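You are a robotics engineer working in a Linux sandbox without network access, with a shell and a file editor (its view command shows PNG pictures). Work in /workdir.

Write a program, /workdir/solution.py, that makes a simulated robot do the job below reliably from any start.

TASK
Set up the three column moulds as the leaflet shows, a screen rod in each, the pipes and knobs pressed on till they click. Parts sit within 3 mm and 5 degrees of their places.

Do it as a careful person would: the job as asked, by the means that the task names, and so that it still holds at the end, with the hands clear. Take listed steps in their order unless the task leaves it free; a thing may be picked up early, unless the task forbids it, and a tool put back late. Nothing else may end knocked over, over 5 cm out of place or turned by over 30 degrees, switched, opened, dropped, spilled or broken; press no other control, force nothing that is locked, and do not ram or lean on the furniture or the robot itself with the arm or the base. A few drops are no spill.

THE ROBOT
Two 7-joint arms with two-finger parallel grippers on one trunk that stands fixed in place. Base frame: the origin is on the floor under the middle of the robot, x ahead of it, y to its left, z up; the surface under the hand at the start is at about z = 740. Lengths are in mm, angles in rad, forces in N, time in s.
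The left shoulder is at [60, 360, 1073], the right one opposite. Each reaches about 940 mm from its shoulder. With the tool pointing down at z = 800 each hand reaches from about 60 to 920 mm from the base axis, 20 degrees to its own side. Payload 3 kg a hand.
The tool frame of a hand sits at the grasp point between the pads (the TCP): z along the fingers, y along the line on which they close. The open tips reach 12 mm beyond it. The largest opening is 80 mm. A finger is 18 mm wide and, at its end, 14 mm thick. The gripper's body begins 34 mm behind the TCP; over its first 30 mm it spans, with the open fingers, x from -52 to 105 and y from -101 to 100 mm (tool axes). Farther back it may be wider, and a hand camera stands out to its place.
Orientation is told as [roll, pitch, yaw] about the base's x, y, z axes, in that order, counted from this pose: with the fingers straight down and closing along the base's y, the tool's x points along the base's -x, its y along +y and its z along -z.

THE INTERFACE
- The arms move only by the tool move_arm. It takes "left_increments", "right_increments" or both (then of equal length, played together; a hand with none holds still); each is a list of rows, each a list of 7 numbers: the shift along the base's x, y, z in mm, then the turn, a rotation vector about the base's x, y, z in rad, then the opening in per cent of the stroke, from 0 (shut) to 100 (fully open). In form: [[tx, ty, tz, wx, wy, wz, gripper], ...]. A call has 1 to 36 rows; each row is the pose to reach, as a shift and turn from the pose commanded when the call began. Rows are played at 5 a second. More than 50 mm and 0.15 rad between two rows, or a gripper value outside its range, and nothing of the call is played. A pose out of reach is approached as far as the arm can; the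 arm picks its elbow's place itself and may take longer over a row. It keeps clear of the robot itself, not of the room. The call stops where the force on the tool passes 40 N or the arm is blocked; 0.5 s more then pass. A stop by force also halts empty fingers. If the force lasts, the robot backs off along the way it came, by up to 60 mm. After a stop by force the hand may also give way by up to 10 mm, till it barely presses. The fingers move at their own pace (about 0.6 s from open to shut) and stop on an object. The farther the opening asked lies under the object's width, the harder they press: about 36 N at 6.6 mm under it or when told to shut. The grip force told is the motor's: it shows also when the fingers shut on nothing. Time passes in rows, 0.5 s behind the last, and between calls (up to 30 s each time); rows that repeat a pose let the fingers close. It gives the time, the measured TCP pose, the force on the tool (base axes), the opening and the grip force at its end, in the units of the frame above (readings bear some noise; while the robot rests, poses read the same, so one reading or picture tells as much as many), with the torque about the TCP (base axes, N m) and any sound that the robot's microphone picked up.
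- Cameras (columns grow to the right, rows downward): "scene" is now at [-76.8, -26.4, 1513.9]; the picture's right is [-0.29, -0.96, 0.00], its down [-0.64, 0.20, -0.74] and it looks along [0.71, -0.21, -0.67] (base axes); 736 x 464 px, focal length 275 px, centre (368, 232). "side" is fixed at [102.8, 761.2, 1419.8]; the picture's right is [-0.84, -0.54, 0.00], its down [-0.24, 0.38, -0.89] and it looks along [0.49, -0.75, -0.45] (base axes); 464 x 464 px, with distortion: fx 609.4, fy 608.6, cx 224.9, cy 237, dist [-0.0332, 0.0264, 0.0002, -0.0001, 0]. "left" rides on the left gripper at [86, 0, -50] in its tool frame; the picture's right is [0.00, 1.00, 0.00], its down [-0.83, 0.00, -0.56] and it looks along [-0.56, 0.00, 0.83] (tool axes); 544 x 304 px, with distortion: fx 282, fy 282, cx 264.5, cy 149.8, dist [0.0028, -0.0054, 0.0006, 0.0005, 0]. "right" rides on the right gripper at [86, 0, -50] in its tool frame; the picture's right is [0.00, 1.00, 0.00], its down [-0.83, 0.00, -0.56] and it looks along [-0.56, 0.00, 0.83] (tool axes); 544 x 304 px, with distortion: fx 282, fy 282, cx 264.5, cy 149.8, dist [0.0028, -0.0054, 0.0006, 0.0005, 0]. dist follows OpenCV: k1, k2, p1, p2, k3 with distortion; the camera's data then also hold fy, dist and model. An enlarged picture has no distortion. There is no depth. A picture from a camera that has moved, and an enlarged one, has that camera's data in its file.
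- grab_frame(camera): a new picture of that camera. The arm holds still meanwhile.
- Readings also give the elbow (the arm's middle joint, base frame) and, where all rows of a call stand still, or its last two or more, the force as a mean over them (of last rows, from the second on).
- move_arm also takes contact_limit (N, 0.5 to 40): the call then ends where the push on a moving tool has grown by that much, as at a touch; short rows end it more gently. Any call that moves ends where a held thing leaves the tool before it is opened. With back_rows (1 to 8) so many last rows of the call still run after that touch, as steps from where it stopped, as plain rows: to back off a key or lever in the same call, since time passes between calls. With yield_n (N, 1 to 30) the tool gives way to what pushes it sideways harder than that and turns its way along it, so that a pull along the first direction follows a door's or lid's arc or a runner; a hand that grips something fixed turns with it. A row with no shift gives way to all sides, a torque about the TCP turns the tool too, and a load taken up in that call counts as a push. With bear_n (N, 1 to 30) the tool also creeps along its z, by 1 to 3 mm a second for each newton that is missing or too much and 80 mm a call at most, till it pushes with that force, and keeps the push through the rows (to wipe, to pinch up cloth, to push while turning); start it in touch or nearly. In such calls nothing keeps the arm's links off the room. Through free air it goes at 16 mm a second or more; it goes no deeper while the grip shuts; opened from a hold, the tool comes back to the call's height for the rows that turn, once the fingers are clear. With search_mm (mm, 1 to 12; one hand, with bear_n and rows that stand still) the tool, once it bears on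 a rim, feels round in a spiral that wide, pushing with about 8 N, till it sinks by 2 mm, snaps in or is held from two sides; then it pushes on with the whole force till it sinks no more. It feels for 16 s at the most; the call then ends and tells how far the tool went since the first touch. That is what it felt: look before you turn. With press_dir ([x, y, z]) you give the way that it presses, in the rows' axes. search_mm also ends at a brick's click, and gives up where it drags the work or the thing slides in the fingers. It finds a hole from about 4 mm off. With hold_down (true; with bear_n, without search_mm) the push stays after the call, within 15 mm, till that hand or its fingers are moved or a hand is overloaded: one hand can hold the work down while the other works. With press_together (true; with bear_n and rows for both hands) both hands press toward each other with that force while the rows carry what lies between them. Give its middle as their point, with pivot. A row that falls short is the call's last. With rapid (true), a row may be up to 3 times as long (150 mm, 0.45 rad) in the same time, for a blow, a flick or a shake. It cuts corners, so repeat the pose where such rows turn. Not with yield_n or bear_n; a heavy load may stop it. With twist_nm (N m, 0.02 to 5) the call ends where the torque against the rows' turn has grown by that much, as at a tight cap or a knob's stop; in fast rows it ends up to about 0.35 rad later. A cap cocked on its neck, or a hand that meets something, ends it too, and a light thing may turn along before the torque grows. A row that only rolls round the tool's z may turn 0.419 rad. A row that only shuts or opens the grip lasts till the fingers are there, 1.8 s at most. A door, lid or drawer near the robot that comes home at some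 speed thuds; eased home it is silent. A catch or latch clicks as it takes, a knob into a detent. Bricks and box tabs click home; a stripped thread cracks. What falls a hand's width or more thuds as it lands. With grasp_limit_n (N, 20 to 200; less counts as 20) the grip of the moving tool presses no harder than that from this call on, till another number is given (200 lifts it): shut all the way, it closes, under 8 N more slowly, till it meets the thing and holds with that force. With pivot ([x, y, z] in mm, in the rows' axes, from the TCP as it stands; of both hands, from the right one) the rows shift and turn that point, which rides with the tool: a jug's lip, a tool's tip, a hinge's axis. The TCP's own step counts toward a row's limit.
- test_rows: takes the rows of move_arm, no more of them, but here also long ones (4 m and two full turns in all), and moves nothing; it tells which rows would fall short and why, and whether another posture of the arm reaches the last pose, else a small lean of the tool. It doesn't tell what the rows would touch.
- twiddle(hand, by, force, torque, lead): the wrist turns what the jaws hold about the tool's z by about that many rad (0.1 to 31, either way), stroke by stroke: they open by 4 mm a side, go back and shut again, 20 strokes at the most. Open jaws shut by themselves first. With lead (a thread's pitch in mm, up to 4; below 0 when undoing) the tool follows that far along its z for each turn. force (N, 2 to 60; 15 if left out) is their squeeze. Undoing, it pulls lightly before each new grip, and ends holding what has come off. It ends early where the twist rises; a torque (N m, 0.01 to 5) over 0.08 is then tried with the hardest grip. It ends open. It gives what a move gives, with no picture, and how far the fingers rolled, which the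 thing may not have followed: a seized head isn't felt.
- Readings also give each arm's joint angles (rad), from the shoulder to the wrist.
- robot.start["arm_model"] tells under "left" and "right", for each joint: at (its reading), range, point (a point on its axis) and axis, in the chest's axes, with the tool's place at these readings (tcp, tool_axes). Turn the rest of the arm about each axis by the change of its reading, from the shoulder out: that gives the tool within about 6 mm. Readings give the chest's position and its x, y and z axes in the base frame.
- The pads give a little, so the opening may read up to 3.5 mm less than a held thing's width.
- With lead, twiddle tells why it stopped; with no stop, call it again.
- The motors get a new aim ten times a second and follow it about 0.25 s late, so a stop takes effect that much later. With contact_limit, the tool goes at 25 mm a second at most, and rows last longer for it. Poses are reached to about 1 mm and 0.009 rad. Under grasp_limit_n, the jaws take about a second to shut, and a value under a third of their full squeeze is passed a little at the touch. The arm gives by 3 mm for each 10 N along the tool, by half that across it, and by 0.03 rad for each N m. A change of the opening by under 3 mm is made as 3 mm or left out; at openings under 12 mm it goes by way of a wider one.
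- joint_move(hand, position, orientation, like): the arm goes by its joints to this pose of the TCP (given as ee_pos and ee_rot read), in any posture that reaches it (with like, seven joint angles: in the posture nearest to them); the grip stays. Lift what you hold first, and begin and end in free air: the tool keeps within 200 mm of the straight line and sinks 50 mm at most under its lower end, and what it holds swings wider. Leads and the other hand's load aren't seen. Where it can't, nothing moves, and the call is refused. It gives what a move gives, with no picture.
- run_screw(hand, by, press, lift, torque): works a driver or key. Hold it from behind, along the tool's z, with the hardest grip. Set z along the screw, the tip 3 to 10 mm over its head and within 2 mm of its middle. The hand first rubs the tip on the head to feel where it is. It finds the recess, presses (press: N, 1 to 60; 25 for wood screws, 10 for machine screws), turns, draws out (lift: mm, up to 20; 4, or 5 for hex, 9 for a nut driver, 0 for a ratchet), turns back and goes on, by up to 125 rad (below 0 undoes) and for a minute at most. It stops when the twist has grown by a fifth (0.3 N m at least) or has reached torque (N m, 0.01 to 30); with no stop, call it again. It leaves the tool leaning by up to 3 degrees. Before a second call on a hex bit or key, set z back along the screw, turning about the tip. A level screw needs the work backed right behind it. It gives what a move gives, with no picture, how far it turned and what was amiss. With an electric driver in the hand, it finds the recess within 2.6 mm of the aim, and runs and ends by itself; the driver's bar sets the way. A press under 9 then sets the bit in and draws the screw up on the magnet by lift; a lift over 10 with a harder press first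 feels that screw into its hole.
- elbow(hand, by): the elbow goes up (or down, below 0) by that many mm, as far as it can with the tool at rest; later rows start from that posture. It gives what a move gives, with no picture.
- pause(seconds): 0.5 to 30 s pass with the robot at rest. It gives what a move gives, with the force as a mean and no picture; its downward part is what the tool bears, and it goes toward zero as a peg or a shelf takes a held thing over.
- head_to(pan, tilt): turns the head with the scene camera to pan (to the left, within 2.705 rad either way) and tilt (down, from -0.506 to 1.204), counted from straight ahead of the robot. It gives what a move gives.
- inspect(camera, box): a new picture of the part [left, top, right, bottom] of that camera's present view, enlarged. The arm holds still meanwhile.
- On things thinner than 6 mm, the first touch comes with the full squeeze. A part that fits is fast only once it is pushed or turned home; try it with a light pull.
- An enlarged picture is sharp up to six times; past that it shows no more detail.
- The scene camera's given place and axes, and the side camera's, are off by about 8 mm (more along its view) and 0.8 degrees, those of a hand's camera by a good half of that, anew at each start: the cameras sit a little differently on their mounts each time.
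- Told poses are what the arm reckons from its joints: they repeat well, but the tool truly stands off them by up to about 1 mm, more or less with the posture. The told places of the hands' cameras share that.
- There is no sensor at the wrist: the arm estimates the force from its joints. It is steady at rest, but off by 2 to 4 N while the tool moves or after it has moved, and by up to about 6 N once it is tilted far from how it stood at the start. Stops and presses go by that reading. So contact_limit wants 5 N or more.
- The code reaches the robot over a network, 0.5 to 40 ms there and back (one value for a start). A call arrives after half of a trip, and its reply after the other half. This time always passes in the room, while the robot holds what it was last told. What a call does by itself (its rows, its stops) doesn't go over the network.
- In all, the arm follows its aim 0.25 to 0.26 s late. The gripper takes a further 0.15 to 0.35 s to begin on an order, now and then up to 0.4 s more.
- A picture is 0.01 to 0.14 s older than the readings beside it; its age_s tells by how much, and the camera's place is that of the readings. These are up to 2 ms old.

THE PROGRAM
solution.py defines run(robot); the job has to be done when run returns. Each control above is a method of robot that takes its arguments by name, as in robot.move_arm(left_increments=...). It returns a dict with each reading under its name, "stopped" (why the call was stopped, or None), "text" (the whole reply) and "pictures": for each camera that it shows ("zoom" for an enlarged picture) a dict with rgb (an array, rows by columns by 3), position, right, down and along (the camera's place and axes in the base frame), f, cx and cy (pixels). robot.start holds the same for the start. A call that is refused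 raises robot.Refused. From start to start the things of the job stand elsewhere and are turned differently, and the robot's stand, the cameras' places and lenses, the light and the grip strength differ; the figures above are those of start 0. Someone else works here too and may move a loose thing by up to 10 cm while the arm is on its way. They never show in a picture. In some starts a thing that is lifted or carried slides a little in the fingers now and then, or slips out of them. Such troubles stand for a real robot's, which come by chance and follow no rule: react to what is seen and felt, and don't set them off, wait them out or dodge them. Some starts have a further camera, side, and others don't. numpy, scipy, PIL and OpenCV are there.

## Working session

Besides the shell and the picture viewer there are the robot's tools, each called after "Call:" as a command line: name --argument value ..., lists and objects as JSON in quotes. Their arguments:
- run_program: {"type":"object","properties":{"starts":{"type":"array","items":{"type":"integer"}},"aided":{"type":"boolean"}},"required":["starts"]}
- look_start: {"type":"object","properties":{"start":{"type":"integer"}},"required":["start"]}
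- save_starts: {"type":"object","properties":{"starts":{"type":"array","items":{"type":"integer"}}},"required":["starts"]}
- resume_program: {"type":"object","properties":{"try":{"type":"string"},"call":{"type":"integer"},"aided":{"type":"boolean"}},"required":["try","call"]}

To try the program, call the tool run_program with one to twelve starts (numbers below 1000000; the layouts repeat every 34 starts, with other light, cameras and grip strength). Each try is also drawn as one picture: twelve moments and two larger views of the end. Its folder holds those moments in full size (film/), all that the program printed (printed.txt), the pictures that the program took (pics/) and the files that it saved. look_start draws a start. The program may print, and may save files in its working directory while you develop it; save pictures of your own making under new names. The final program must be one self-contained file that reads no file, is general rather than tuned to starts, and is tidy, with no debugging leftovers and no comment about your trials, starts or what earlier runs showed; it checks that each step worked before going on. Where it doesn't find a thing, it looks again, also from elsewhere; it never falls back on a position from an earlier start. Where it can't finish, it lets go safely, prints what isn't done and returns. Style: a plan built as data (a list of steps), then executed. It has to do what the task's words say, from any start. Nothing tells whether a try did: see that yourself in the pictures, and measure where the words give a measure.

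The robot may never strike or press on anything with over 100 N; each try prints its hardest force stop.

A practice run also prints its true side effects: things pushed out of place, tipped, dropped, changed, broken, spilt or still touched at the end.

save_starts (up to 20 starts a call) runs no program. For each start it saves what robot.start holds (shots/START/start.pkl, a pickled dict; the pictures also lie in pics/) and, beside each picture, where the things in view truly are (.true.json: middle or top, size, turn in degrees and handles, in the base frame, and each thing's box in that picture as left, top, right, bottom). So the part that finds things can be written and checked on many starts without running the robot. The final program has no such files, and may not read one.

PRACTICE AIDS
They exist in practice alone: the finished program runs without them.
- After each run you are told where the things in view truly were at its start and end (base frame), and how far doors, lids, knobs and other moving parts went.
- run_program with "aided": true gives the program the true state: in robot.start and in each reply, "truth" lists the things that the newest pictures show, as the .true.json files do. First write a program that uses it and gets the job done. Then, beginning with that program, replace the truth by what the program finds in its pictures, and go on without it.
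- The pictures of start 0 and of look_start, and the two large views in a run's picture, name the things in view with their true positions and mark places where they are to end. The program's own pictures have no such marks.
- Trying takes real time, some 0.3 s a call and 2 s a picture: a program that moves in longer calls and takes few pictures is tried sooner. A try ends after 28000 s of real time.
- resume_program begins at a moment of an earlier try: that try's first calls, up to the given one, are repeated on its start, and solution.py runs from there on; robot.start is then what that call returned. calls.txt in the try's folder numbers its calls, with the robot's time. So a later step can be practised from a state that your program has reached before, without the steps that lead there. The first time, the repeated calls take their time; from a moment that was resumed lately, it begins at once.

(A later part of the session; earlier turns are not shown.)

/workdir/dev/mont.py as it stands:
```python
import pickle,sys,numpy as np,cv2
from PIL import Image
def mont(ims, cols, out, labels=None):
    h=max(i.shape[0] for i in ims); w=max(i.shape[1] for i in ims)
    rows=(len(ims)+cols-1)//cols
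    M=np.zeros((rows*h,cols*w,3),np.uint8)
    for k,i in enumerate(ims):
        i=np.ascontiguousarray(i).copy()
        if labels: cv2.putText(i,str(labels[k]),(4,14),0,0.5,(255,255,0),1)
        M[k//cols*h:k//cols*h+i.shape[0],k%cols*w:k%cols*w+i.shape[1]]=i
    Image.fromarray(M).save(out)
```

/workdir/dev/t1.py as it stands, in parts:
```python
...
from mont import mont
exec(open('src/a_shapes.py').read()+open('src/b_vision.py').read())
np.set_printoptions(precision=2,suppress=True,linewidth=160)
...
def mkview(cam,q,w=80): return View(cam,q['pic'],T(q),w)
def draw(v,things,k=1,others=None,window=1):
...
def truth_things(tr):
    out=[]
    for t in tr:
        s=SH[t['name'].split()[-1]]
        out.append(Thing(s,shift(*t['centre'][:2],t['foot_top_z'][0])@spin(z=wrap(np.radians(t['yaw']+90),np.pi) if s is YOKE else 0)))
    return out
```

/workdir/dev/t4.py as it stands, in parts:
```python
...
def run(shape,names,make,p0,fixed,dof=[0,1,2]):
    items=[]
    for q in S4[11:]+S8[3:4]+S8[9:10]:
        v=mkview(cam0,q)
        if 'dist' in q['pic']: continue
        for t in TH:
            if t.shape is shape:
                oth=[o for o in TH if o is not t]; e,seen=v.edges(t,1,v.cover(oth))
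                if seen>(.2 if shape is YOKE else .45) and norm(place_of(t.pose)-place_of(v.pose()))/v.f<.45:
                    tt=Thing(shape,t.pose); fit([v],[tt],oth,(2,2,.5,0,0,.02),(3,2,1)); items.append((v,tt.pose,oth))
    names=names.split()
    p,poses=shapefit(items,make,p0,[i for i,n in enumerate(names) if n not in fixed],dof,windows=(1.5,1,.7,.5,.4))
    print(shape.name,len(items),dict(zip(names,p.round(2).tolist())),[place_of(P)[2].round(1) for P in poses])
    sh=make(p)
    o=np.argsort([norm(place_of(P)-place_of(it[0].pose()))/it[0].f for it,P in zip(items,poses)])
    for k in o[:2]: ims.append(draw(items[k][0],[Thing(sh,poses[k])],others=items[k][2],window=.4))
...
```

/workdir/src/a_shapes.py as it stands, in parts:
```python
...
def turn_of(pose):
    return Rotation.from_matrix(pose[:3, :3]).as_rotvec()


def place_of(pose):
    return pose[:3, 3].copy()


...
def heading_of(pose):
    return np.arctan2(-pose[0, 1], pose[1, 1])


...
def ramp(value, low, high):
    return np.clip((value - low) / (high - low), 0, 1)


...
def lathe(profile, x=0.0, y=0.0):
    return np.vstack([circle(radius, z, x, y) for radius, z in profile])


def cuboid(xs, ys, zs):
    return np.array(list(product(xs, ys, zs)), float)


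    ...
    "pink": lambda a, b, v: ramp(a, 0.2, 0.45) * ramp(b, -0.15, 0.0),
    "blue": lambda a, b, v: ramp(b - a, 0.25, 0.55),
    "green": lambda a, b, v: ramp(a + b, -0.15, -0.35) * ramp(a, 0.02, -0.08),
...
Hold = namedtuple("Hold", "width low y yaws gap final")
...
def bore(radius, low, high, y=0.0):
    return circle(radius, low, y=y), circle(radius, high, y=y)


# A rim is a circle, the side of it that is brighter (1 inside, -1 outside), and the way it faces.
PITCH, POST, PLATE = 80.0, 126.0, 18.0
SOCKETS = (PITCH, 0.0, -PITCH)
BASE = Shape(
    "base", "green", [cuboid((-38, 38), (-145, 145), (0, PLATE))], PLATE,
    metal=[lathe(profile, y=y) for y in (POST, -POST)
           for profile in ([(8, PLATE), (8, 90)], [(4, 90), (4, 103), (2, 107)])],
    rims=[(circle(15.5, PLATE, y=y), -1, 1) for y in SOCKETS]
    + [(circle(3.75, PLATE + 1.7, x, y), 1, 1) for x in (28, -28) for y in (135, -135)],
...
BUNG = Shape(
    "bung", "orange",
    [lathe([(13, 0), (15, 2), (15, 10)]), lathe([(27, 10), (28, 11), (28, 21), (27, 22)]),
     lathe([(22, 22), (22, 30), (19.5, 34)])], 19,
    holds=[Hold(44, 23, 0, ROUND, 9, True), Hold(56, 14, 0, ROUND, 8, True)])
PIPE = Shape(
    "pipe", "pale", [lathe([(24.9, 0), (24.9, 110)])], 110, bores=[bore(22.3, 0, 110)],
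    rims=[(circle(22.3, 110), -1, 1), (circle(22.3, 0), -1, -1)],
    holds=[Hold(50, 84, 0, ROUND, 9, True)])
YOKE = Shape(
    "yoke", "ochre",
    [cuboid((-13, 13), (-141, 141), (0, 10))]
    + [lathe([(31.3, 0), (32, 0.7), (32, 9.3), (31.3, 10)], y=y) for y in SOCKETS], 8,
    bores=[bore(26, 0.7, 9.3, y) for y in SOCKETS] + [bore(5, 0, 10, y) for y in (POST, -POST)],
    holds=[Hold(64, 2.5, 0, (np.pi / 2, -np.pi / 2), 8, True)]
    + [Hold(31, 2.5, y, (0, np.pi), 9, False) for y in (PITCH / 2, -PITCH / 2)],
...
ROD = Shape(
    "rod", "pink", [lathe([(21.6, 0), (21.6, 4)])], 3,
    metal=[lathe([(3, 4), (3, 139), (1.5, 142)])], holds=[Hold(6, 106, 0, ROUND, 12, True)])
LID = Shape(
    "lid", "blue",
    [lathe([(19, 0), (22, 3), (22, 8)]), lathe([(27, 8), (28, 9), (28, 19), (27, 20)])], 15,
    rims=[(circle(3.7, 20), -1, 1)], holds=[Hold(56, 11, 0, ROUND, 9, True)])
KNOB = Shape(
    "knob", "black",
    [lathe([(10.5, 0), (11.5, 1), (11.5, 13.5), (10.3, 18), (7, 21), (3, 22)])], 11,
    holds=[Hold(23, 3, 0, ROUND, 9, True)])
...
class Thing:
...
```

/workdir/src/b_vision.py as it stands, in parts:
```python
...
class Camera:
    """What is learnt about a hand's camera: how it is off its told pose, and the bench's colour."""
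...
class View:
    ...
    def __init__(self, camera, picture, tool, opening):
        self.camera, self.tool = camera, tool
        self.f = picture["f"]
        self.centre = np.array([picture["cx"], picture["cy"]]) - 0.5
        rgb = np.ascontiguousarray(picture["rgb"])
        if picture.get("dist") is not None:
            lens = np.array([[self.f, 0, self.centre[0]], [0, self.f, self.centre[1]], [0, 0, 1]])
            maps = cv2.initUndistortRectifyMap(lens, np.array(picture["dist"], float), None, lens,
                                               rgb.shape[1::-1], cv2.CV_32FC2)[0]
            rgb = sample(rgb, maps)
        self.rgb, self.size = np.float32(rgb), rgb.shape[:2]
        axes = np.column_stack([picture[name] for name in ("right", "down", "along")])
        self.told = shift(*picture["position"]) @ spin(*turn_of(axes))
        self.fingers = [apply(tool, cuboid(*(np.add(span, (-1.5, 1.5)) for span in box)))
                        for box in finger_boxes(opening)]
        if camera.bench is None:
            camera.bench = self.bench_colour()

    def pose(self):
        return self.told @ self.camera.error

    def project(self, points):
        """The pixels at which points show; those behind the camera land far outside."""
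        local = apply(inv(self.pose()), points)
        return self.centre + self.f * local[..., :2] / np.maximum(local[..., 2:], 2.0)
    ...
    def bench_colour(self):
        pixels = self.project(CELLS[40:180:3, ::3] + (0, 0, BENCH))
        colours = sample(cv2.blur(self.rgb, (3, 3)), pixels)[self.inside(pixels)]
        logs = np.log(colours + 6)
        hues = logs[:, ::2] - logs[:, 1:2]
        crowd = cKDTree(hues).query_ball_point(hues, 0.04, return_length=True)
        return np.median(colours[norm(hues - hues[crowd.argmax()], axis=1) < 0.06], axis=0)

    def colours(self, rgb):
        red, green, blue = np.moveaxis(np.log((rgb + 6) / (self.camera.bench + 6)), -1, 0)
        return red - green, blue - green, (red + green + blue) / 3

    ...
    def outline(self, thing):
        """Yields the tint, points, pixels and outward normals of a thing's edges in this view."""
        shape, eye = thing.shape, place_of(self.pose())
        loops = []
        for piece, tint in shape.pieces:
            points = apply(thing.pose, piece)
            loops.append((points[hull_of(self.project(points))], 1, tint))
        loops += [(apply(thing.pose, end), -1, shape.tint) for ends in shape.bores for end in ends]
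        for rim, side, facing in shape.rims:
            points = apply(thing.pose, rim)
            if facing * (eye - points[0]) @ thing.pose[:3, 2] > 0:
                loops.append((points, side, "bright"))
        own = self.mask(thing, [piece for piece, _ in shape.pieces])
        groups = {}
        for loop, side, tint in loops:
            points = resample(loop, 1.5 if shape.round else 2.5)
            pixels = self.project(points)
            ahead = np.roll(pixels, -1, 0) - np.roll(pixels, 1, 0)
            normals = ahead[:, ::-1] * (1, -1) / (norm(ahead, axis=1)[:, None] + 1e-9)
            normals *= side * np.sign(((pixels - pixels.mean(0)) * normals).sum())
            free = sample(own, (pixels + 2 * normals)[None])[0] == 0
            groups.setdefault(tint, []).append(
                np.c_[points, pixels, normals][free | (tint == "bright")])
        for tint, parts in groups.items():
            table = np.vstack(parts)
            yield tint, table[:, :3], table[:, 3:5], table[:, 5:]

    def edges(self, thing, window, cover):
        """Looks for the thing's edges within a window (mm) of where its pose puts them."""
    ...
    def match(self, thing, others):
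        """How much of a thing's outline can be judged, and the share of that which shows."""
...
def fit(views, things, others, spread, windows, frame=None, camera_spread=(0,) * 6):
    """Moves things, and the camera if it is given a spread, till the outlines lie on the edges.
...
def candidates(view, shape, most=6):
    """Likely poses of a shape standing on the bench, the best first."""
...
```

View /workdir/pics/m.png

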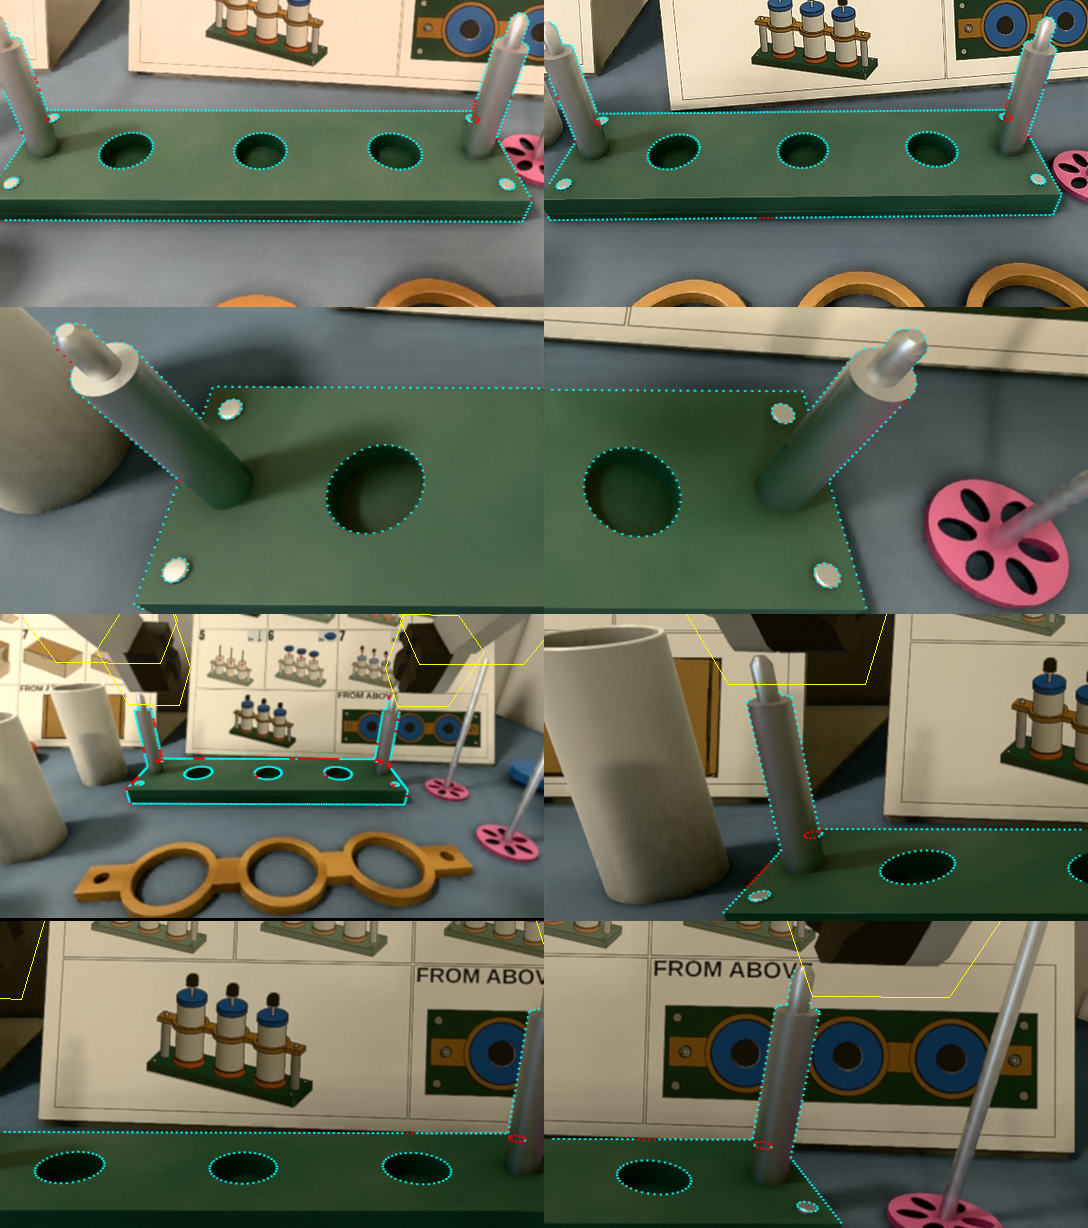

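```bash
cd /workdir; python - <<'E'
s=open('src/b_vision.py').read()
s=s.replace("""            table = np.vstack(parts)
            yield tint, table[:, :3], table[:, 3:5], table[:, 5:]
""","""            table = np.vstack(parts)
            if len(table):
                yield tint, table[:, :3], table[:, 3:5], table[:, 5:]
""")
open('src/b_vision.py','w').write(s)
E
sed -i 's/seen>(.2 if shape is YOKE else .45) and norm(place_of(t.pose)-place_of(v.pose()))\/v.f<.45/seen>(.2 if shape in (YOKE,PIPE) else .45) and norm(place_of(t.pose)-place_of(v.pose()))\/v.f<.5/' dev/t4.py; time python dev/t4.py
```

```text
[(0, 'truth'), (1, 'rod placed'), (2, 'lid pre'), (3, 'lid open'), (4, 'lid held'), (5, 'lid held'), (6, 'lid over'), (7, 'lid over'), (8, 'truth'), (9, 'knob pre'), (10, 'knob open'), (11, 'knob held'), (12, 'knob held'), (13, 'knob over'), (14, 'knob over'), (15, 'truth'), (16, 'far'), (17, 'far'), (18, 'far')]
median |r| 0.054 sd [0.02 0.06 0.07 0.07 0.02 0.08 0.02 0.08 0.06 0.07]
yoke 5 {'hw': 11.8, 'hl': 140.67, 'h': 10.07, 'hb': 9.87, 'ro': 32.97, 'c': 0.87, 'ri': 26.05, 'ci': 0.9, 'rp': 5.19, 'post': 128.09} [np.float64(739.5), np.float64(739.2), np.float64(739.6), np.float64(739.4), np.float64(739.5)]
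median |r| 0.054 sd [0.22 0.07 0.22 0.07 0.06 0.08 0.04 0.21 0.13]
bung 4 {'r0': 13.34, 'rs': 15.05, 'z0': 1.83, 'z1': 10.02, 'z2': 21.9, 'rf': 28.0, 'c': 0.92, 'rp': 22.03, 'zp': 30.11, 'rt': 19.59, 'zt': 34.0} [np.float64(739.8), np.float64(739.3), np.float64(739.6), np.float64(739.5)]
median |r| 0.019 sd [0.09 0.08 0.08]
pipe 3 {'ro': 25.09, 'ri': 22.39, 'h': 110.0, 'c': 0.3, 'zi': 110.0} [np.float64(740.5), np.float64(739.0), np.float64(740.0)]
median |r| 0.05 sd [0.08 0.18 0.21 0.01]
rod 6 {'r': 21.53, 'h': 3.91, 'c': 0.05, 'rs': 3.02, 'zs': 139.0, 'rt': 1.5, 'zt': 142.0} [np.float64(740.0), np.float64(739.7), np.float64(739.5), np.float64(739.2), np.float64(738.9), np.float64(739.7)]
median |r| 0.028 sd [0.09 0.1  0.22 0.11 0.14 0.2  0.03]
lid 3 {'r0': 19.82, 'rs': 21.82, 'z0': 2.78, 'z1': 7.97, 'z2': 20.0, 'rf': 28.0, 'c': 0.86, 'c2': 1.12, 'rh': 3.69} [np.float64(739.0), np.float64(738.3), np.float64(739.8)]
median |r| 0.093 sd [0.12 0.04 0.36 0.06 0.15 0.36]
knob 3 {'c': -0.05, 'r': 11.53, 'z1': 12.38, 'r2': 10.47, 'r3': 7.33, 'r4': 2.6} [np.float64(739.6), np.float64(739.8), np.float64(739.8)]
real	0m10.023s
user	0m10.098s
sys	0m0.096s
```

View /workdir/pics/m.png

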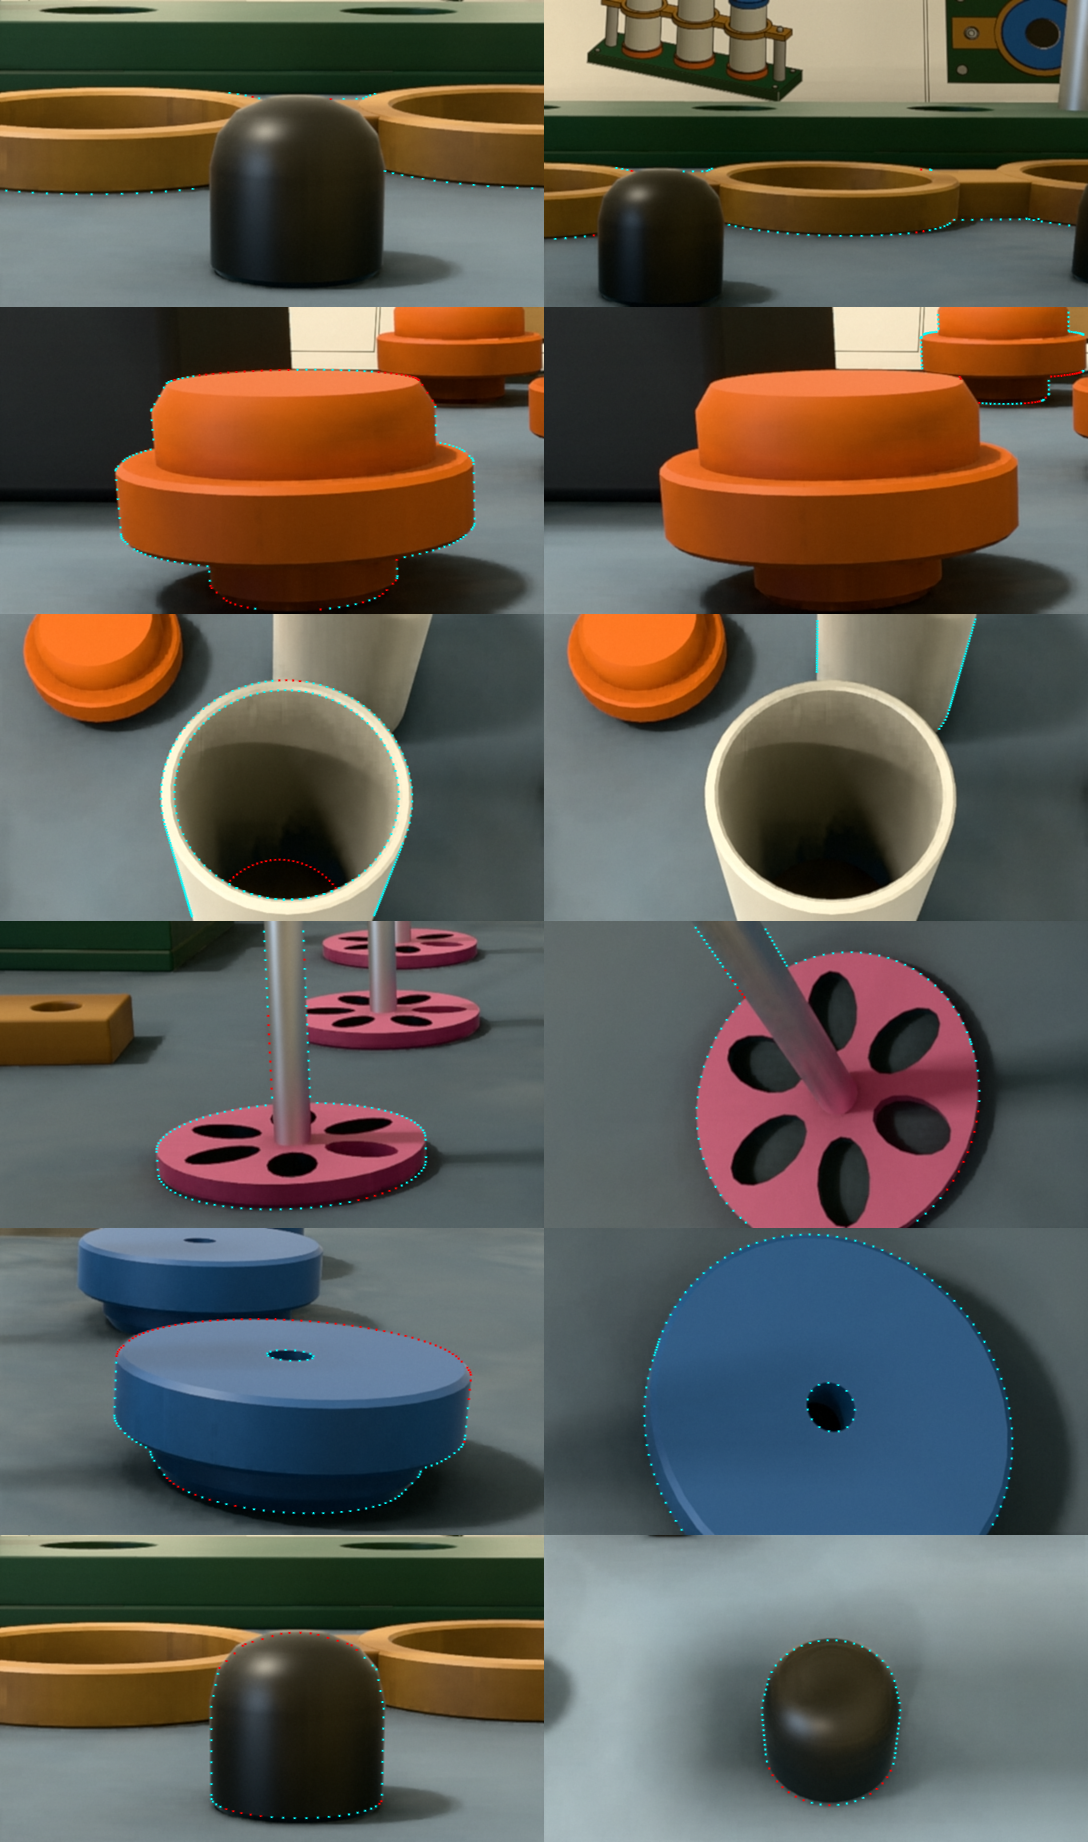

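```bash
cd /workdir; python - <<'E'
s=open('src/a_shapes.py').read()
s=s.replace("80.0, 126.0, 18.0","80.0, 128.0, 18.0")
s=s.replace("[cuboid((-38, 38), (-145, 145), (0, PLATE))]","[cuboid((-37.85, 37.85), (-144.8, 144.8), (0.6, PLATE))]")
s=s.replace("(4, 103), (2, 107)","(4, 104), (2, 107.2)")
s=s.replace("[lathe([(24.9, 0), (24.9, 110)])]","[lathe([(24.7, 0), (25, 0.3), (25, 109.7), (24.7, 110)])]")
s=s.replace("cuboid((-13, 13), (-141, 141), (0, 10))","cuboid((-11.8, 11.8), (-140.7, 140.7), (0, 10))")
s=s.replace("[(31.3, 0), (32, 0.7), (32, 9.3), (31.3, 10)]","[(32.1, 0), (33, 0.9), (33, 9.1), (32.1, 10)]")
s=s.replace("""bores=[bore(26, 0.7, 9.3, y) for y in SOCKETS] + [bore(5, 0, 10, y) for y in (POST, -POST)],""","""bores=[bore(26, 0.9, 9.1, y) for y in SOCKETS] + [bore(5.2, 0, 10, y) for y in (POST, -POST)],""")
s=s.replace("Hold(64, 2.5, 0, (np.pi / 2, -np.pi / 2), 8, True)","Hold(66, 2.5, 0, (np.pi / 2, -np.pi / 2), 7, True)")
s=s.replace("[(21.6, 0), (21.6, 4)]","[(21.5, 0), (21.5, 4)]")
s=s.replace("[(19, 0), (22, 3), (22, 8)]","[(19.8, 0), (21.8, 2.8), (21.8, 8)]")
s=s.replace("[(10.5, 0), (11.5, 1), (11.5, 13.5), (10.3, 18), (7, 21), (3, 22)]","[(11.2, 0), (11.5, 0.5), (11.5, 13), (10.4, 17.5), (7.3, 20.5), (2.6, 22)]")
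s=s.replace('''    "blue": lambda a, b, v: ramp(b - a, 0.25, 0.55),''','''    "blue": lambda a, b, v: ramp(b - a, 0.15, 0.5),''')
open('src/a_shapes.py','w').write(s)
s=open('src/b_vision.py').read()
s=s.replace("""            camera.bench = self.bench_colour()

""","""            camera.bench = self.bench_colour()
        self.bench = camera.bench
        a, b, v = self.colours(cv2.blur(self.rgb, (3, 3))[::3, ::3])
        bare = np.hypot(a, b) < 0.06
        if bare.mean() > 0.05:
            self.bench = camera.bench * np.exp(np.clip(np.median(v[bare]), -0.4, 0.5))

""")
s=s.replace("(self.camera.bench + 6)","(self.bench + 6)")
open('src/b_vision.py','w').write(s)
E
cat > dev/t5.py <<'E'
exec(open('dev/t1.py').read())
ims=[]; CAL={}
for s in (1,2,3,4,6,10,11,14):
    S=pickle.load(open(f'runs/006_start{s}/shots.pkl','rb'))
    cam=Camera(); t0=time.time()
    Vs=[mkview(cam,S[i]) for i in (1,0,2)]
    base=Thing(BASE,candidates(Vs[0],BASE)[0]); t1=time.time()
    C=[mkview(cam,q) for q in S if q['tag']=='cal']
    fit(C,[base],[],(10,10,0,0,0,.05),(12,10,8,6,4),camera_spread=(8,8,8,0,0,0))
    fit(C+Vs,[base],[],(3,3,.5,0,0,.02),(4,3,2,1,.7,.5,.5),camera_spread=(4,4,4,.01,.01,.01))
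    print(s,place_of(base.pose),round(heading_of(base.pose),4),place_of(cam.error),turn_of(cam.error)*1e3)
    CAL[s]=(cam.error,cam.bench,base.pose)
    tr={(t['name'],tuple(t['centre'])):t for q in S[:3] for t in q['truth']}
    TH=truth_things(tr.values()); known=[base]
    for shape in (PIPE,ROD,YOKE,BUNG,LID,KNOB):
        good=[];bad=[]; t0=time.time(); new=[]
        for v in Vs:
            for P in candidates(v,shape):
                t=Thing(shape,P); fit([v],[t],known,(5,5,0,0,0,.05),(6,4,2,1.5)); m=v.match(t,known)
                d=min((norm(place_of(o.pose)[:2]-place_of(t.pose)[:2]),k) for k,o in enumerate(TH) if o.shape is shape)
                (good if d[0]<5 else bad).append((d[1],round(d[0],1),round(m.seen,2),round(m.share,2),place_of(t.pose)[:2].round().tolist()))
        known+=[o for o in TH if o.shape is shape]
        f=lambda l:' '.join('%d:%.1f(%.2f,%.2f)'%g[:4] for g in l)
        print('  ',shape.name,'%.1fs'%(time.time()-t0),f(sorted(good)),' BAD',[(float(g[2]),float(g[3]),g[4]) for g in bad if g[3]>.4])
    if s in (1,6): ims+=[draw(v,known,window=1.5) for v in Vs]
pickle.dump(CAL,open('dev/cal.pkl','wb'))
mont(ims,2,'pics/m.png')
E
time python dev/t5.py
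```

```text
1 [ 825.69 -309.86  740.41] -0.0006 [-2.51  1.36  1.06] [ 1.57  3.31 -4.19]
   pipe 0.3s 10:0.5(1.00,1.00) 10:1.0(1.00,0.94) 12:1.8(1.00,0.99) 12:2.1(0.92,0.93) 14:2.0(0.51,0.73) 14:2.1(0.79,0.93)  BAD [(0.18, 0.65, [989.0, -376.0])]
   rod 0.2s 1:1.6(1.00,1.00) 1:1.9(1.00,1.00) 4:2.6(1.00,1.00) 4:3.0(1.00,1.00) 7:2.3(1.00,0.87) 7:3.0(0.79,1.00) 7:4.0(0.00,0.00) 7:4.2(0.74,0.73)  BAD []
   yoke 1.7s 9:0.7(0.96,0.72) 9:1.2(0.99,0.75) 9:1.5(0.93,0.70)  BAD [(0.94, 0.49, [699.0, -232.0]), (0.92, 0.5, [715.0, -391.0]), (0.91, 0.47, [715.0, -390.0]), (0.75, 0.69, [699.0, -231.0]), (0.45, 0.72, [690.0, -151.0]), (0.88, 0.47, [699.0, -232.0]), (0.7, 0.7, [715.0, -392.0]), (0.45, 0.62, [736.0, -469.0])]
   bung 0.3s 0:1.7(0.82,0.99) 0:1.8(1.00,0.87) 3:1.5(1.00,0.96) 3:1.5(1.00,0.96) 3:2.1(1.00,0.97) 3:2.1(1.00,0.97) 6:1.9(1.00,0.94) 6:1.9(1.00,0.94) 6:2.1(0.74,0.95) 6:2.1(0.74,0.95)  BAD []
   lid 0.4s 2:0.8(1.00,0.77) 2:1.2(0.94,0.73) 5:1.2(1.00,0.81) 5:1.9(1.00,0.88) 8:0.8(1.00,0.86) 8:1.2(1.00,0.85) 8:1.4(0.75,0.93) 8:4.3(0.81,0.60)  BAD [(0.83, 0.58, [654.0, -607.0]), (0.91, 0.49, [958.0, -511.0])]
   knob 0.3s 11:1.2(1.00,0.97) 11:1.4(1.00,0.87) 13:1.1(1.00,0.78) 13:1.3(1.00,0.88) 13:1.4(1.00,0.99) 15:0.4(1.00,0.83) 15:0.9(1.00,1.00)  BAD [(0.65, 0.49, [809.0, 111.0]), (0.93, 0.69, [593.0, -258.0]), (0.81, 0.67, [956.0, -137.0]), (0.69, 0.46, [1036.0, -80.0])]
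2 [ 824.49 -309.88  739.67] -0.0007 [ 0.85 -1.33  1.49] [  5.37   3.98 -10.57]
   pipe 0.3s 10:0.1(1.00,0.94) 10:0.4(1.00,1.00) 12:0.5(0.96,0.98) 12:0.6(1.00,0.90) 14:0.3(0.83,0.64) 14:1.0(0.26,0.78)  BAD [(0.16, 0.45, [975.0, -450.0])]
   rod 0.2s 1:0.3(1.00,1.00) 1:0.5(1.00,1.00) 4:0.6(1.00,1.00) 4:1.0(1.00,0.94) 7:1.7(1.00,1.00) 7:1.8(1.00,1.00)  BAD []
   yoke 1.7s 9:0.2(0.78,0.81) 9:0.5(0.96,0.76) 9:0.6(0.99,0.76)  BAD [(0.97, 0.49, [730.0, -260.0]), (0.95, 0.51, [736.0, -420.0]), (0.9, 0.48, [736.0, -420.0]), (0.91, 0.56, [730.0, -261.0]), (0.67, 0.46, [728.0, -180.0]), (0.48, 0.41, [770.0, -302.0]), (0.98, 0.5, [730.0, -261.0]), (0.49, 0.76, [736.0, -421.0])]
   bung 0.3s 0:0.5(1.00,0.88) 0:0.8(0.92,1.00) 0:1.0(0.92,0.98) 3:0.4(1.00,0.95) 3:0.4(1.00,0.95) 3:0.6(0.78,0.98) 3:0.7(0.78,0.98) 6:0.7(1.00,0.94) 6:0.7(1.00,0.94)  BAD []
   lid 0.4s 2:0.9(1.00,0.78) 5:0.8(1.00,0.83) 5:1.0(0.78,0.81) 8:0.9(1.00,0.87) 8:0.9(1.00,0.92)  BAD [(1.0, 0.55, [815.0, -581.0]), (0.73, 0.58, [735.0, -627.0]), (0.8, 0.42, [945.0, -499.0]), (0.58, 0.87, [642.0, -652.0])]
   knob 0.3s 11:0.7(1.00,0.74) 11:0.9(1.00,0.72) 13:0.7(1.00,0.93) 13:0.8(1.00,0.60) 13:1.3(1.00,0.64) 15:1.0(1.00,0.72) 15:1.1(1.00,1.00)  BAD [(0.62, 0.5, [809.0, 111.0]), (0.76, 0.77, [952.0, -137.0]), (0.59, 0.61, [1036.0, -80.0])]
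3 [ 824.54 -310.58  741.34] -0.0007 [-1.66 -2.83  0.47] [ 1.06 -3.26  0.41]
   pipe 0.3s 10:0.6(0.90,0.90) 10:1.2(1.00,0.97) 12:0.7(1.00,0.84) 12:1.3(0.94,0.85) 14:1.6(0.52,0.67)  BAD [(0.14, 0.42, [983.0, 107.0]), (0.4, 0.45, [932.0, -429.0])]
   rod 0.2s 1:0.6(1.00,1.00) 1:2.6(1.00,1.00) 4:1.3(1.00,1.00) 4:2.3(1.00,1.00) 7:2.8(1.00,1.00) 7:3.7(1.00,0.89) 7:3.7(1.00,1.00)  BAD []
   yoke 1.6s 9:0.8(0.97,0.74) 9:0.9(0.99,0.78) 9:2.0(0.97,0.81)  BAD [(0.85, 0.59, [734.0, -229.0]), (0.97, 0.5, [738.0, -389.0]), (0.95, 0.47, [738.0, -387.0]), (0.73, 0.67, [735.0, -227.0]), (0.43, 0.61, [733.0, -147.0]), (0.47, 0.43, [775.0, -350.0]), (0.8, 0.64, [735.0, -230.0]), (0.67, 0.78, [738.0, -390.0]), (0.46, 0.75, [740.0, -470.0]), (0.41, 0.5, [776.0, -349.0])]
   bung 0.4s 0:0.3(1.00,0.86) 3:0.3(1.00,0.96) 3:0.3(1.00,0.96) 3:1.0(1.00,0.97) 6:0.7(0.62,0.97) 6:0.7(0.63,0.97) 6:1.2(1.00,0.92) 6:1.3(1.00,0.92) 6:4.9(0.65,0.29)  BAD []
   lid 0.4s 2:1.1(1.00,0.83) 5:0.5(1.00,0.85) 5:2.1(1.00,0.86) 8:0.5(1.00,0.89) 8:0.5(1.00,0.89) 8:1.9(1.00,0.94)  BAD [(0.72, 0.86, [636.0, -648.0]), (1.0, 0.56, [819.0, -619.0]), (0.29, 0.82, [963.0, -557.0]), (0.74, 0.49, [945.0, -412.0]), (0.61, 0.61, [946.0, -542.0])]
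   knob 0.3s 11:0.3(1.00,0.71) 11:0.9(1.00,0.65) 13:0.6(1.00,0.77) 13:1.5(1.00,0.72) 15:0.4(1.00,0.61) 15:1.3(1.00,0.83) 15:2.7(0.83,0.42)  BAD [(0.82, 0.62, [974.0, -136.0]), (0.96, 0.46, [978.0, -495.0])]
4 [ 824.67 -310.54  741.82] -0.0001 [-1.58 -1.19 -1.16] [ 0.57 -2.8  -4.2 ]
   pipe 0.4s 10:1.3(1.00,0.93) 10:1.5(1.00,0.99) 12:1.5(0.97,0.88) 12:1.7(0.98,0.88) 14:1.7(0.84,0.89) 14:2.1(0.52,0.67)  BAD []
   rod 0.2s 1:1.3(1.00,1.00) 1:2.0(1.00,1.00) 4:2.3(1.00,1.00) 4:3.7(1.00,1.00) 7:3.4(1.00,1.00) 7:3.9(1.00,0.38)  BAD [(1.0, 1.0, [800.0, -566.0])]
   yoke 1.8s 9:1.0(0.99,0.76) 9:1.5(0.96,0.76) 9:2.0(0.96,0.74)  BAD [(0.94, 0.51, [718.0, -393.0]), (0.94, 0.5, [690.0, -235.0]), (0.87, 0.55, [718.0, -392.0]), (0.68, 0.75, [690.0, -234.0]), (0.36, 0.72, [676.0, -155.0]), (0.84, 0.52, [690.0, -237.0]), (0.87, 0.71, [718.0, -395.0]), (0.54, 0.71, [731.0, -474.0])]
   bung 0.3s 0:1.0(1.00,0.89) 0:1.7(0.37,1.00) 3:1.0(1.00,0.99) 3:1.1(1.00,0.99) 3:2.3(0.62,0.98) 6:2.0(1.00,0.92) 6:2.0(1.00,0.92) 6:2.7(0.44,0.99)  BAD [(0.36, 0.52, [728.0, 33.0])]
   lid 0.4s 2:1.5(1.00,0.85) 2:3.0(0.88,0.90) 5:1.9(1.00,0.82) 5:3.0(1.00,0.92) 8:2.1(1.00,0.90) 8:3.3(0.75,0.93) 8:4.7(0.70,0.64)  BAD [(1.0, 0.51, [740.0, -643.0]), (0.94, 0.48, [970.0, -460.0]), (0.79, 0.45, [959.0, -402.0]), (0.88, 0.49, [957.0, -531.0]), (0.95, 0.45, [954.0, -475.0])]
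   knob 0.3s 11:0.5(1.00,0.94) 11:1.1(1.00,0.75) 11:1.8(0.83,0.42) 13:0.6(1.00,1.00) 13:1.2(1.00,0.65) 13:1.5(1.00,0.55) 15:0.5(1.00,0.80) 15:0.7(1.00,1.00)  BAD [(0.43, 0.43, [832.0, -115.0])]
6 [ 823.32 -309.58  740.53] -0.0008 [ -0.85   0.34 -12.49] [-5.28 -8.38 12.11]
   pipe 0.4s 10:1.6(0.94,0.99) 10:2.0(1.00,0.92) 12:1.5(0.93,0.82) 12:1.8(1.00,0.90) 14:0.8(0.87,0.80)  BAD []
   rod 0.3s 1:1.4(1.00,1.00) 1:2.0(1.00,1.00) 4:0.8(1.00,1.00) 4:0.9(1.00,1.00) 7:0.7(1.00,1.00) 7:1.1(1.00,1.00) 7:1.8(0.34,1.00)  BAD [(0.92, 0.46, [809.0, -486.0]), (0.31, 0.68, [810.0, -479.0])]
   yoke 1.9s 9:1.2(0.86,0.79) 9:1.4(0.98,0.74) 9:1.7(0.94,0.80)  BAD [(0.93, 0.5, [709.0, -258.0]), (0.91, 0.51, [716.0, -419.0]), (0.77, 0.63, [709.0, -258.0]), (0.88, 0.5, [716.0, -418.0]), (0.52, 0.54, [706.0, -178.0]), (0.93, 0.51, [709.0, -259.0]), (0.52, 0.75, [716.0, -419.0])]
   bung 0.4s 0:1.3(1.00,0.98) 0:1.7(0.75,1.00) 3:1.2(1.00,0.94) 3:1.4(1.00,0.94) 3:1.9(0.73,0.99) 3:2.0(0.73,0.99) 6:0.9(1.00,0.96) 6:0.9(1.00,0.96) 6:1.4(0.84,0.99) 6:1.4(0.84,0.99)  BAD []
   lid 0.4s 2:1.5(1.00,0.94) 5:1.5(0.81,0.84) 5:2.1(1.00,0.80) 8:0.8(0.81,0.92) 8:1.3(1.00,0.81)  BAD [(0.83, 0.76, [656.0, -663.0]), (0.82, 0.53, [805.0, -645.0]), (0.81, 0.54, [630.0, -578.0]), (0.94, 0.5, [984.0, -504.0]), (1.0, 0.51, [803.0, -649.0]), (0.62, 0.7, [976.0, -573.0]), (0.95, 0.45, [964.0, -517.0]), (0.8, 0.45, [989.0, -551.0])]
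   knob 0.3s 11:1.5(1.00,0.88) 11:1.9(1.00,0.58) 11:2.0(1.00,0.96) 13:1.2(1.00,0.87) 13:1.3(1.00,0.61) 13:1.6(1.00,0.72) 15:2.0(1.00,0.70) 15:2.1(1.00,0.96) 15:2.2(1.00,0.67)  BAD [(0.41, 0.79, [814.0, 120.0]), (0.91, 0.53, [951.0, -136.0])]
10 [ 824.27 -309.78  740.48] 0.0003 [-1.07 -0.65  2.3 ] [-0.47 -0.69  4.76]
   pipe 0.3s 10:1.1(1.00,0.94) 10:1.4(0.94,0.96) 12:0.8(0.97,0.88) 12:0.8(1.00,0.97) 14:0.7(0.78,0.90) 14:1.7(0.47,0.82)  BAD []
   rod 0.2s 1:0.8(1.00,1.00) 1:0.9(1.00,1.00) 4:1.0(1.00,1.00) 4:1.0(1.00,1.00) 7:1.3(1.00,1.00) 7:2.6(1.00,1.00)  BAD []
   yoke 1.7s 9:0.2(0.99,0.79) 9:0.7(0.94,0.79) 9:0.8(0.90,0.79)  BAD [(0.92, 0.53, [724.0, -388.0]), (0.88, 0.57, [722.0, -228.0]), (0.71, 0.73, [721.0, -227.0]), (0.88, 0.48, [724.0, -387.0]), (0.41, 0.67, [720.0, -147.0]), (0.83, 0.58, [721.0, -229.0]), (0.73, 0.76, [724.0, -389.0]), (0.44, 0.74, [725.0, -469.0])]
   bung 0.4s 0:1.0(1.00,0.95) 3:0.5(1.00,0.94) 3:1.2(1.00,0.95) 3:1.3(1.00,0.95) 3:3.1(1.00,0.40) 6:0.7(1.00,0.94) 6:0.7(1.00,0.94) 6:1.6(0.88,0.97) 6:1.8(0.88,0.97) 6:1.9(1.00,0.90)  BAD []
   lid 0.4s 2:0.2(1.00,0.91) 2:0.7(0.89,0.90) 5:0.2(0.78,0.89) 5:0.8(1.00,0.72) 8:0.1(1.00,0.85) 8:0.5(1.00,0.93)  BAD [(0.93, 0.64, [749.0, -682.0]), (1.0, 0.57, [825.0, -624.0]), (0.48, 0.46, [975.0, -525.0])]
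   knob 0.3s 11:0.9(1.00,0.97) 11:1.0(1.00,0.80) 11:2.3(1.00,0.46) 13:0.8(1.00,0.84) 13:1.2(0.96,0.65) 13:1.5(1.00,0.87) 15:0.7(1.00,1.00) 15:1.0(1.00,0.77) 15:1.1(1.00,0.58)  BAD [(0.41, 0.79, [803.0, 103.0]), (0.91, 0.41, [951.0, -139.0])]
11 [ 825.21 -309.77  740.5 ] -0.0002 [-0.96 -0.52 -3.99] [-4.01  9.67  1.67]
   pipe 0.4s 10:0.4(1.00,0.96) 10:1.0(1.00,0.92) 12:0.7(1.00,0.91) 12:1.1(0.98,0.88) 14:0.9(0.91,0.85)  BAD [(0.65, 0.51, [986.0, -111.0])]
   rod 0.2s 1:0.8(1.00,1.00) 1:1.6(1.00,1.00) 4:1.6(1.00,1.00) 4:1.9(1.00,1.00) 7:2.5(0.76,1.00) 7:2.5(0.97,0.94) 7:4.1(0.71,0.81)  BAD [(0.41, 0.73, [845.0, -462.0])]
   yoke 1.5s 9:0.9(0.95,0.75) 9:1.0(0.93,0.72) 9:1.6(0.95,0.75)  BAD [(0.93, 0.5, [726.0, -233.0]), (0.88, 0.49, [753.0, -390.0]), (0.85, 0.49, [753.0, -390.0]), (0.75, 0.65, [726.0, -232.0]), (0.45, 0.58, [712.0, -153.0]), (0.72, 0.61, [726.0, -233.0]), (0.62, 0.7, [754.0, -391.0]), (0.33, 0.69, [767.0, -470.0]), (0.36, 0.52, [785.0, -347.0])]
   bung 0.3s 0:0.5(0.62,1.00) 0:0.7(1.00,0.89) 3:1.2(1.00,0.92) 3:1.5(0.57,0.98) 3:4.8(1.00,0.30) 6:1.3(1.00,0.96) 6:1.4(1.00,0.96) 6:1.4(1.00,0.98) 6:1.4(1.00,0.98)  BAD []
   lid 0.4s 2:0.3(0.94,0.65) 2:1.0(0.53,0.72) 5:0.9(0.97,0.74) 5:1.3(0.77,0.79) 8:0.8(1.00,0.75) 8:0.8(1.00,0.76) 8:0.9(0.92,0.89)  BAD [(0.88, 0.53, [811.0, -651.0]), (0.69, 0.57, [649.0, -607.0]), (0.78, 0.61, [951.0, -524.0]), (0.78, 0.65, [952.0, -524.0])]
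   knob 0.3s 11:1.0(1.00,0.64) 11:1.0(1.00,0.77) 11:1.8(0.84,0.38) 13:0.7(1.00,0.72) 13:1.3(1.00,0.75) 13:1.8(1.00,0.61) 15:0.2(0.84,0.45) 15:0.5(1.00,0.93) 15:1.2(1.00,0.61)  BAD [(0.42, 0.76, [824.0, 132.0]), (0.74, 0.63, [954.0, -135.0]), (0.56, 0.69, [1030.0, -83.0]), (0.96, 0.43, [990.0, -535.0])]
14 [ 825.87 -308.93  741.1 ] 0.0008 [-5.55  0.37  4.38] [8.2  4.8  5.67]
   pipe 0.3s 10:1.3(1.00,1.00) 10:2.0(1.00,0.94) 12:1.9(1.00,0.95) 12:2.5(1.00,0.90) 14:2.7(0.76,0.86) 14:3.5(0.47,0.70)  BAD []
   rod 0.2s 1:2.6(1.00,1.00) 1:3.0(1.00,1.00) 4:3.5(1.00,1.00) 4:3.5(1.00,1.00) 7:4.6(0.84,0.95) 7:4.8(1.00,0.71)  BAD [(0.5, 0.44, [836.0, -472.0])]
   yoke 1.5s 9:1.5(0.75,0.82) 9:2.1(0.99,0.75) 9:2.4(0.99,0.69)  BAD [(0.95, 0.51, [720.0, -257.0]), (0.91, 0.5, [690.0, -414.0]), (0.82, 0.53, [719.0, -256.0]), (0.91, 0.45, [690.0, -414.0]), (0.48, 0.46, [734.0, -178.0]), (0.74, 0.68, [720.0, -258.0]), (0.42, 0.76, [689.0, -415.0])]
   bung 0.3s 0:2.0(0.67,1.00) 0:2.2(1.00,1.00) 3:2.1(1.00,0.95) 3:2.2(0.71,0.98) 3:4.1(0.74,0.27) 6:3.1(1.00,0.97) 6:3.1(1.00,0.97) 6:3.2(1.00,0.96) 6:3.2(1.00,0.96) 6:4.3(1.00,0.35)  BAD []
   lid 0.4s 2:1.9(1.00,0.72) 5:2.5(1.00,0.75) 5:2.6(1.00,0.74) 8:3.0(0.71,0.67) 8:3.0(0.99,0.69) 8:3.2(0.70,0.60)  BAD [(0.79, 0.55, [616.0, -599.0]), (0.61, 0.55, [973.0, -496.0]), (0.83, 0.45, [971.0, -395.0]), (0.68, 0.52, [974.0, -451.0]), (0.89, 0.51, [968.0, -524.0]), (0.28, 0.7, [847.0, -136.0])]
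   knob 0.3s 11:1.4(1.00,0.61) 11:1.5(0.68,0.77) 13:1.5(1.00,0.57) 13:1.9(1.00,0.43) 13:2.5(1.00,1.00) 15:1.0(1.00,0.71) 15:1.1(1.00,0.81)  BAD [(0.55, 0.82, [1007.0, -166.0])]
real	0m34.631s
user	0m33.402s
sys	0m0.322s
```

```bash
cd /workdir; cat > dev/t6.py <<'E'
exec(open('dev/t1.py').read())
CAL=pickle.load(open('dev/cal.pkl','rb')); ims=[]
for s in (11,14):
    S=pickle.load(open(f'runs/006_start{s}/shots.pkl','rb')); cam=Camera(); cam.error,cam.bench,B=CAL[s]
    tr={(t['name'],tuple(t['centre'])):t for q in S[:3] for t in q['truth']}
    TH=truth_things(tr.values())+[Thing(BASE,B)]
    v=mkview(cam,S[1])
    for t in TH:
        t.pose[2,3]=B[2,3]; fit([v],[t],TH,(5,5,0,0,0,.05),(4,2,1.5))
    ims.append(draw(v,TH,k=2,window=1.5))
mont(ims,1,'pics/m.png')
E
python dev/t6.py
```

```text
(no output)
```

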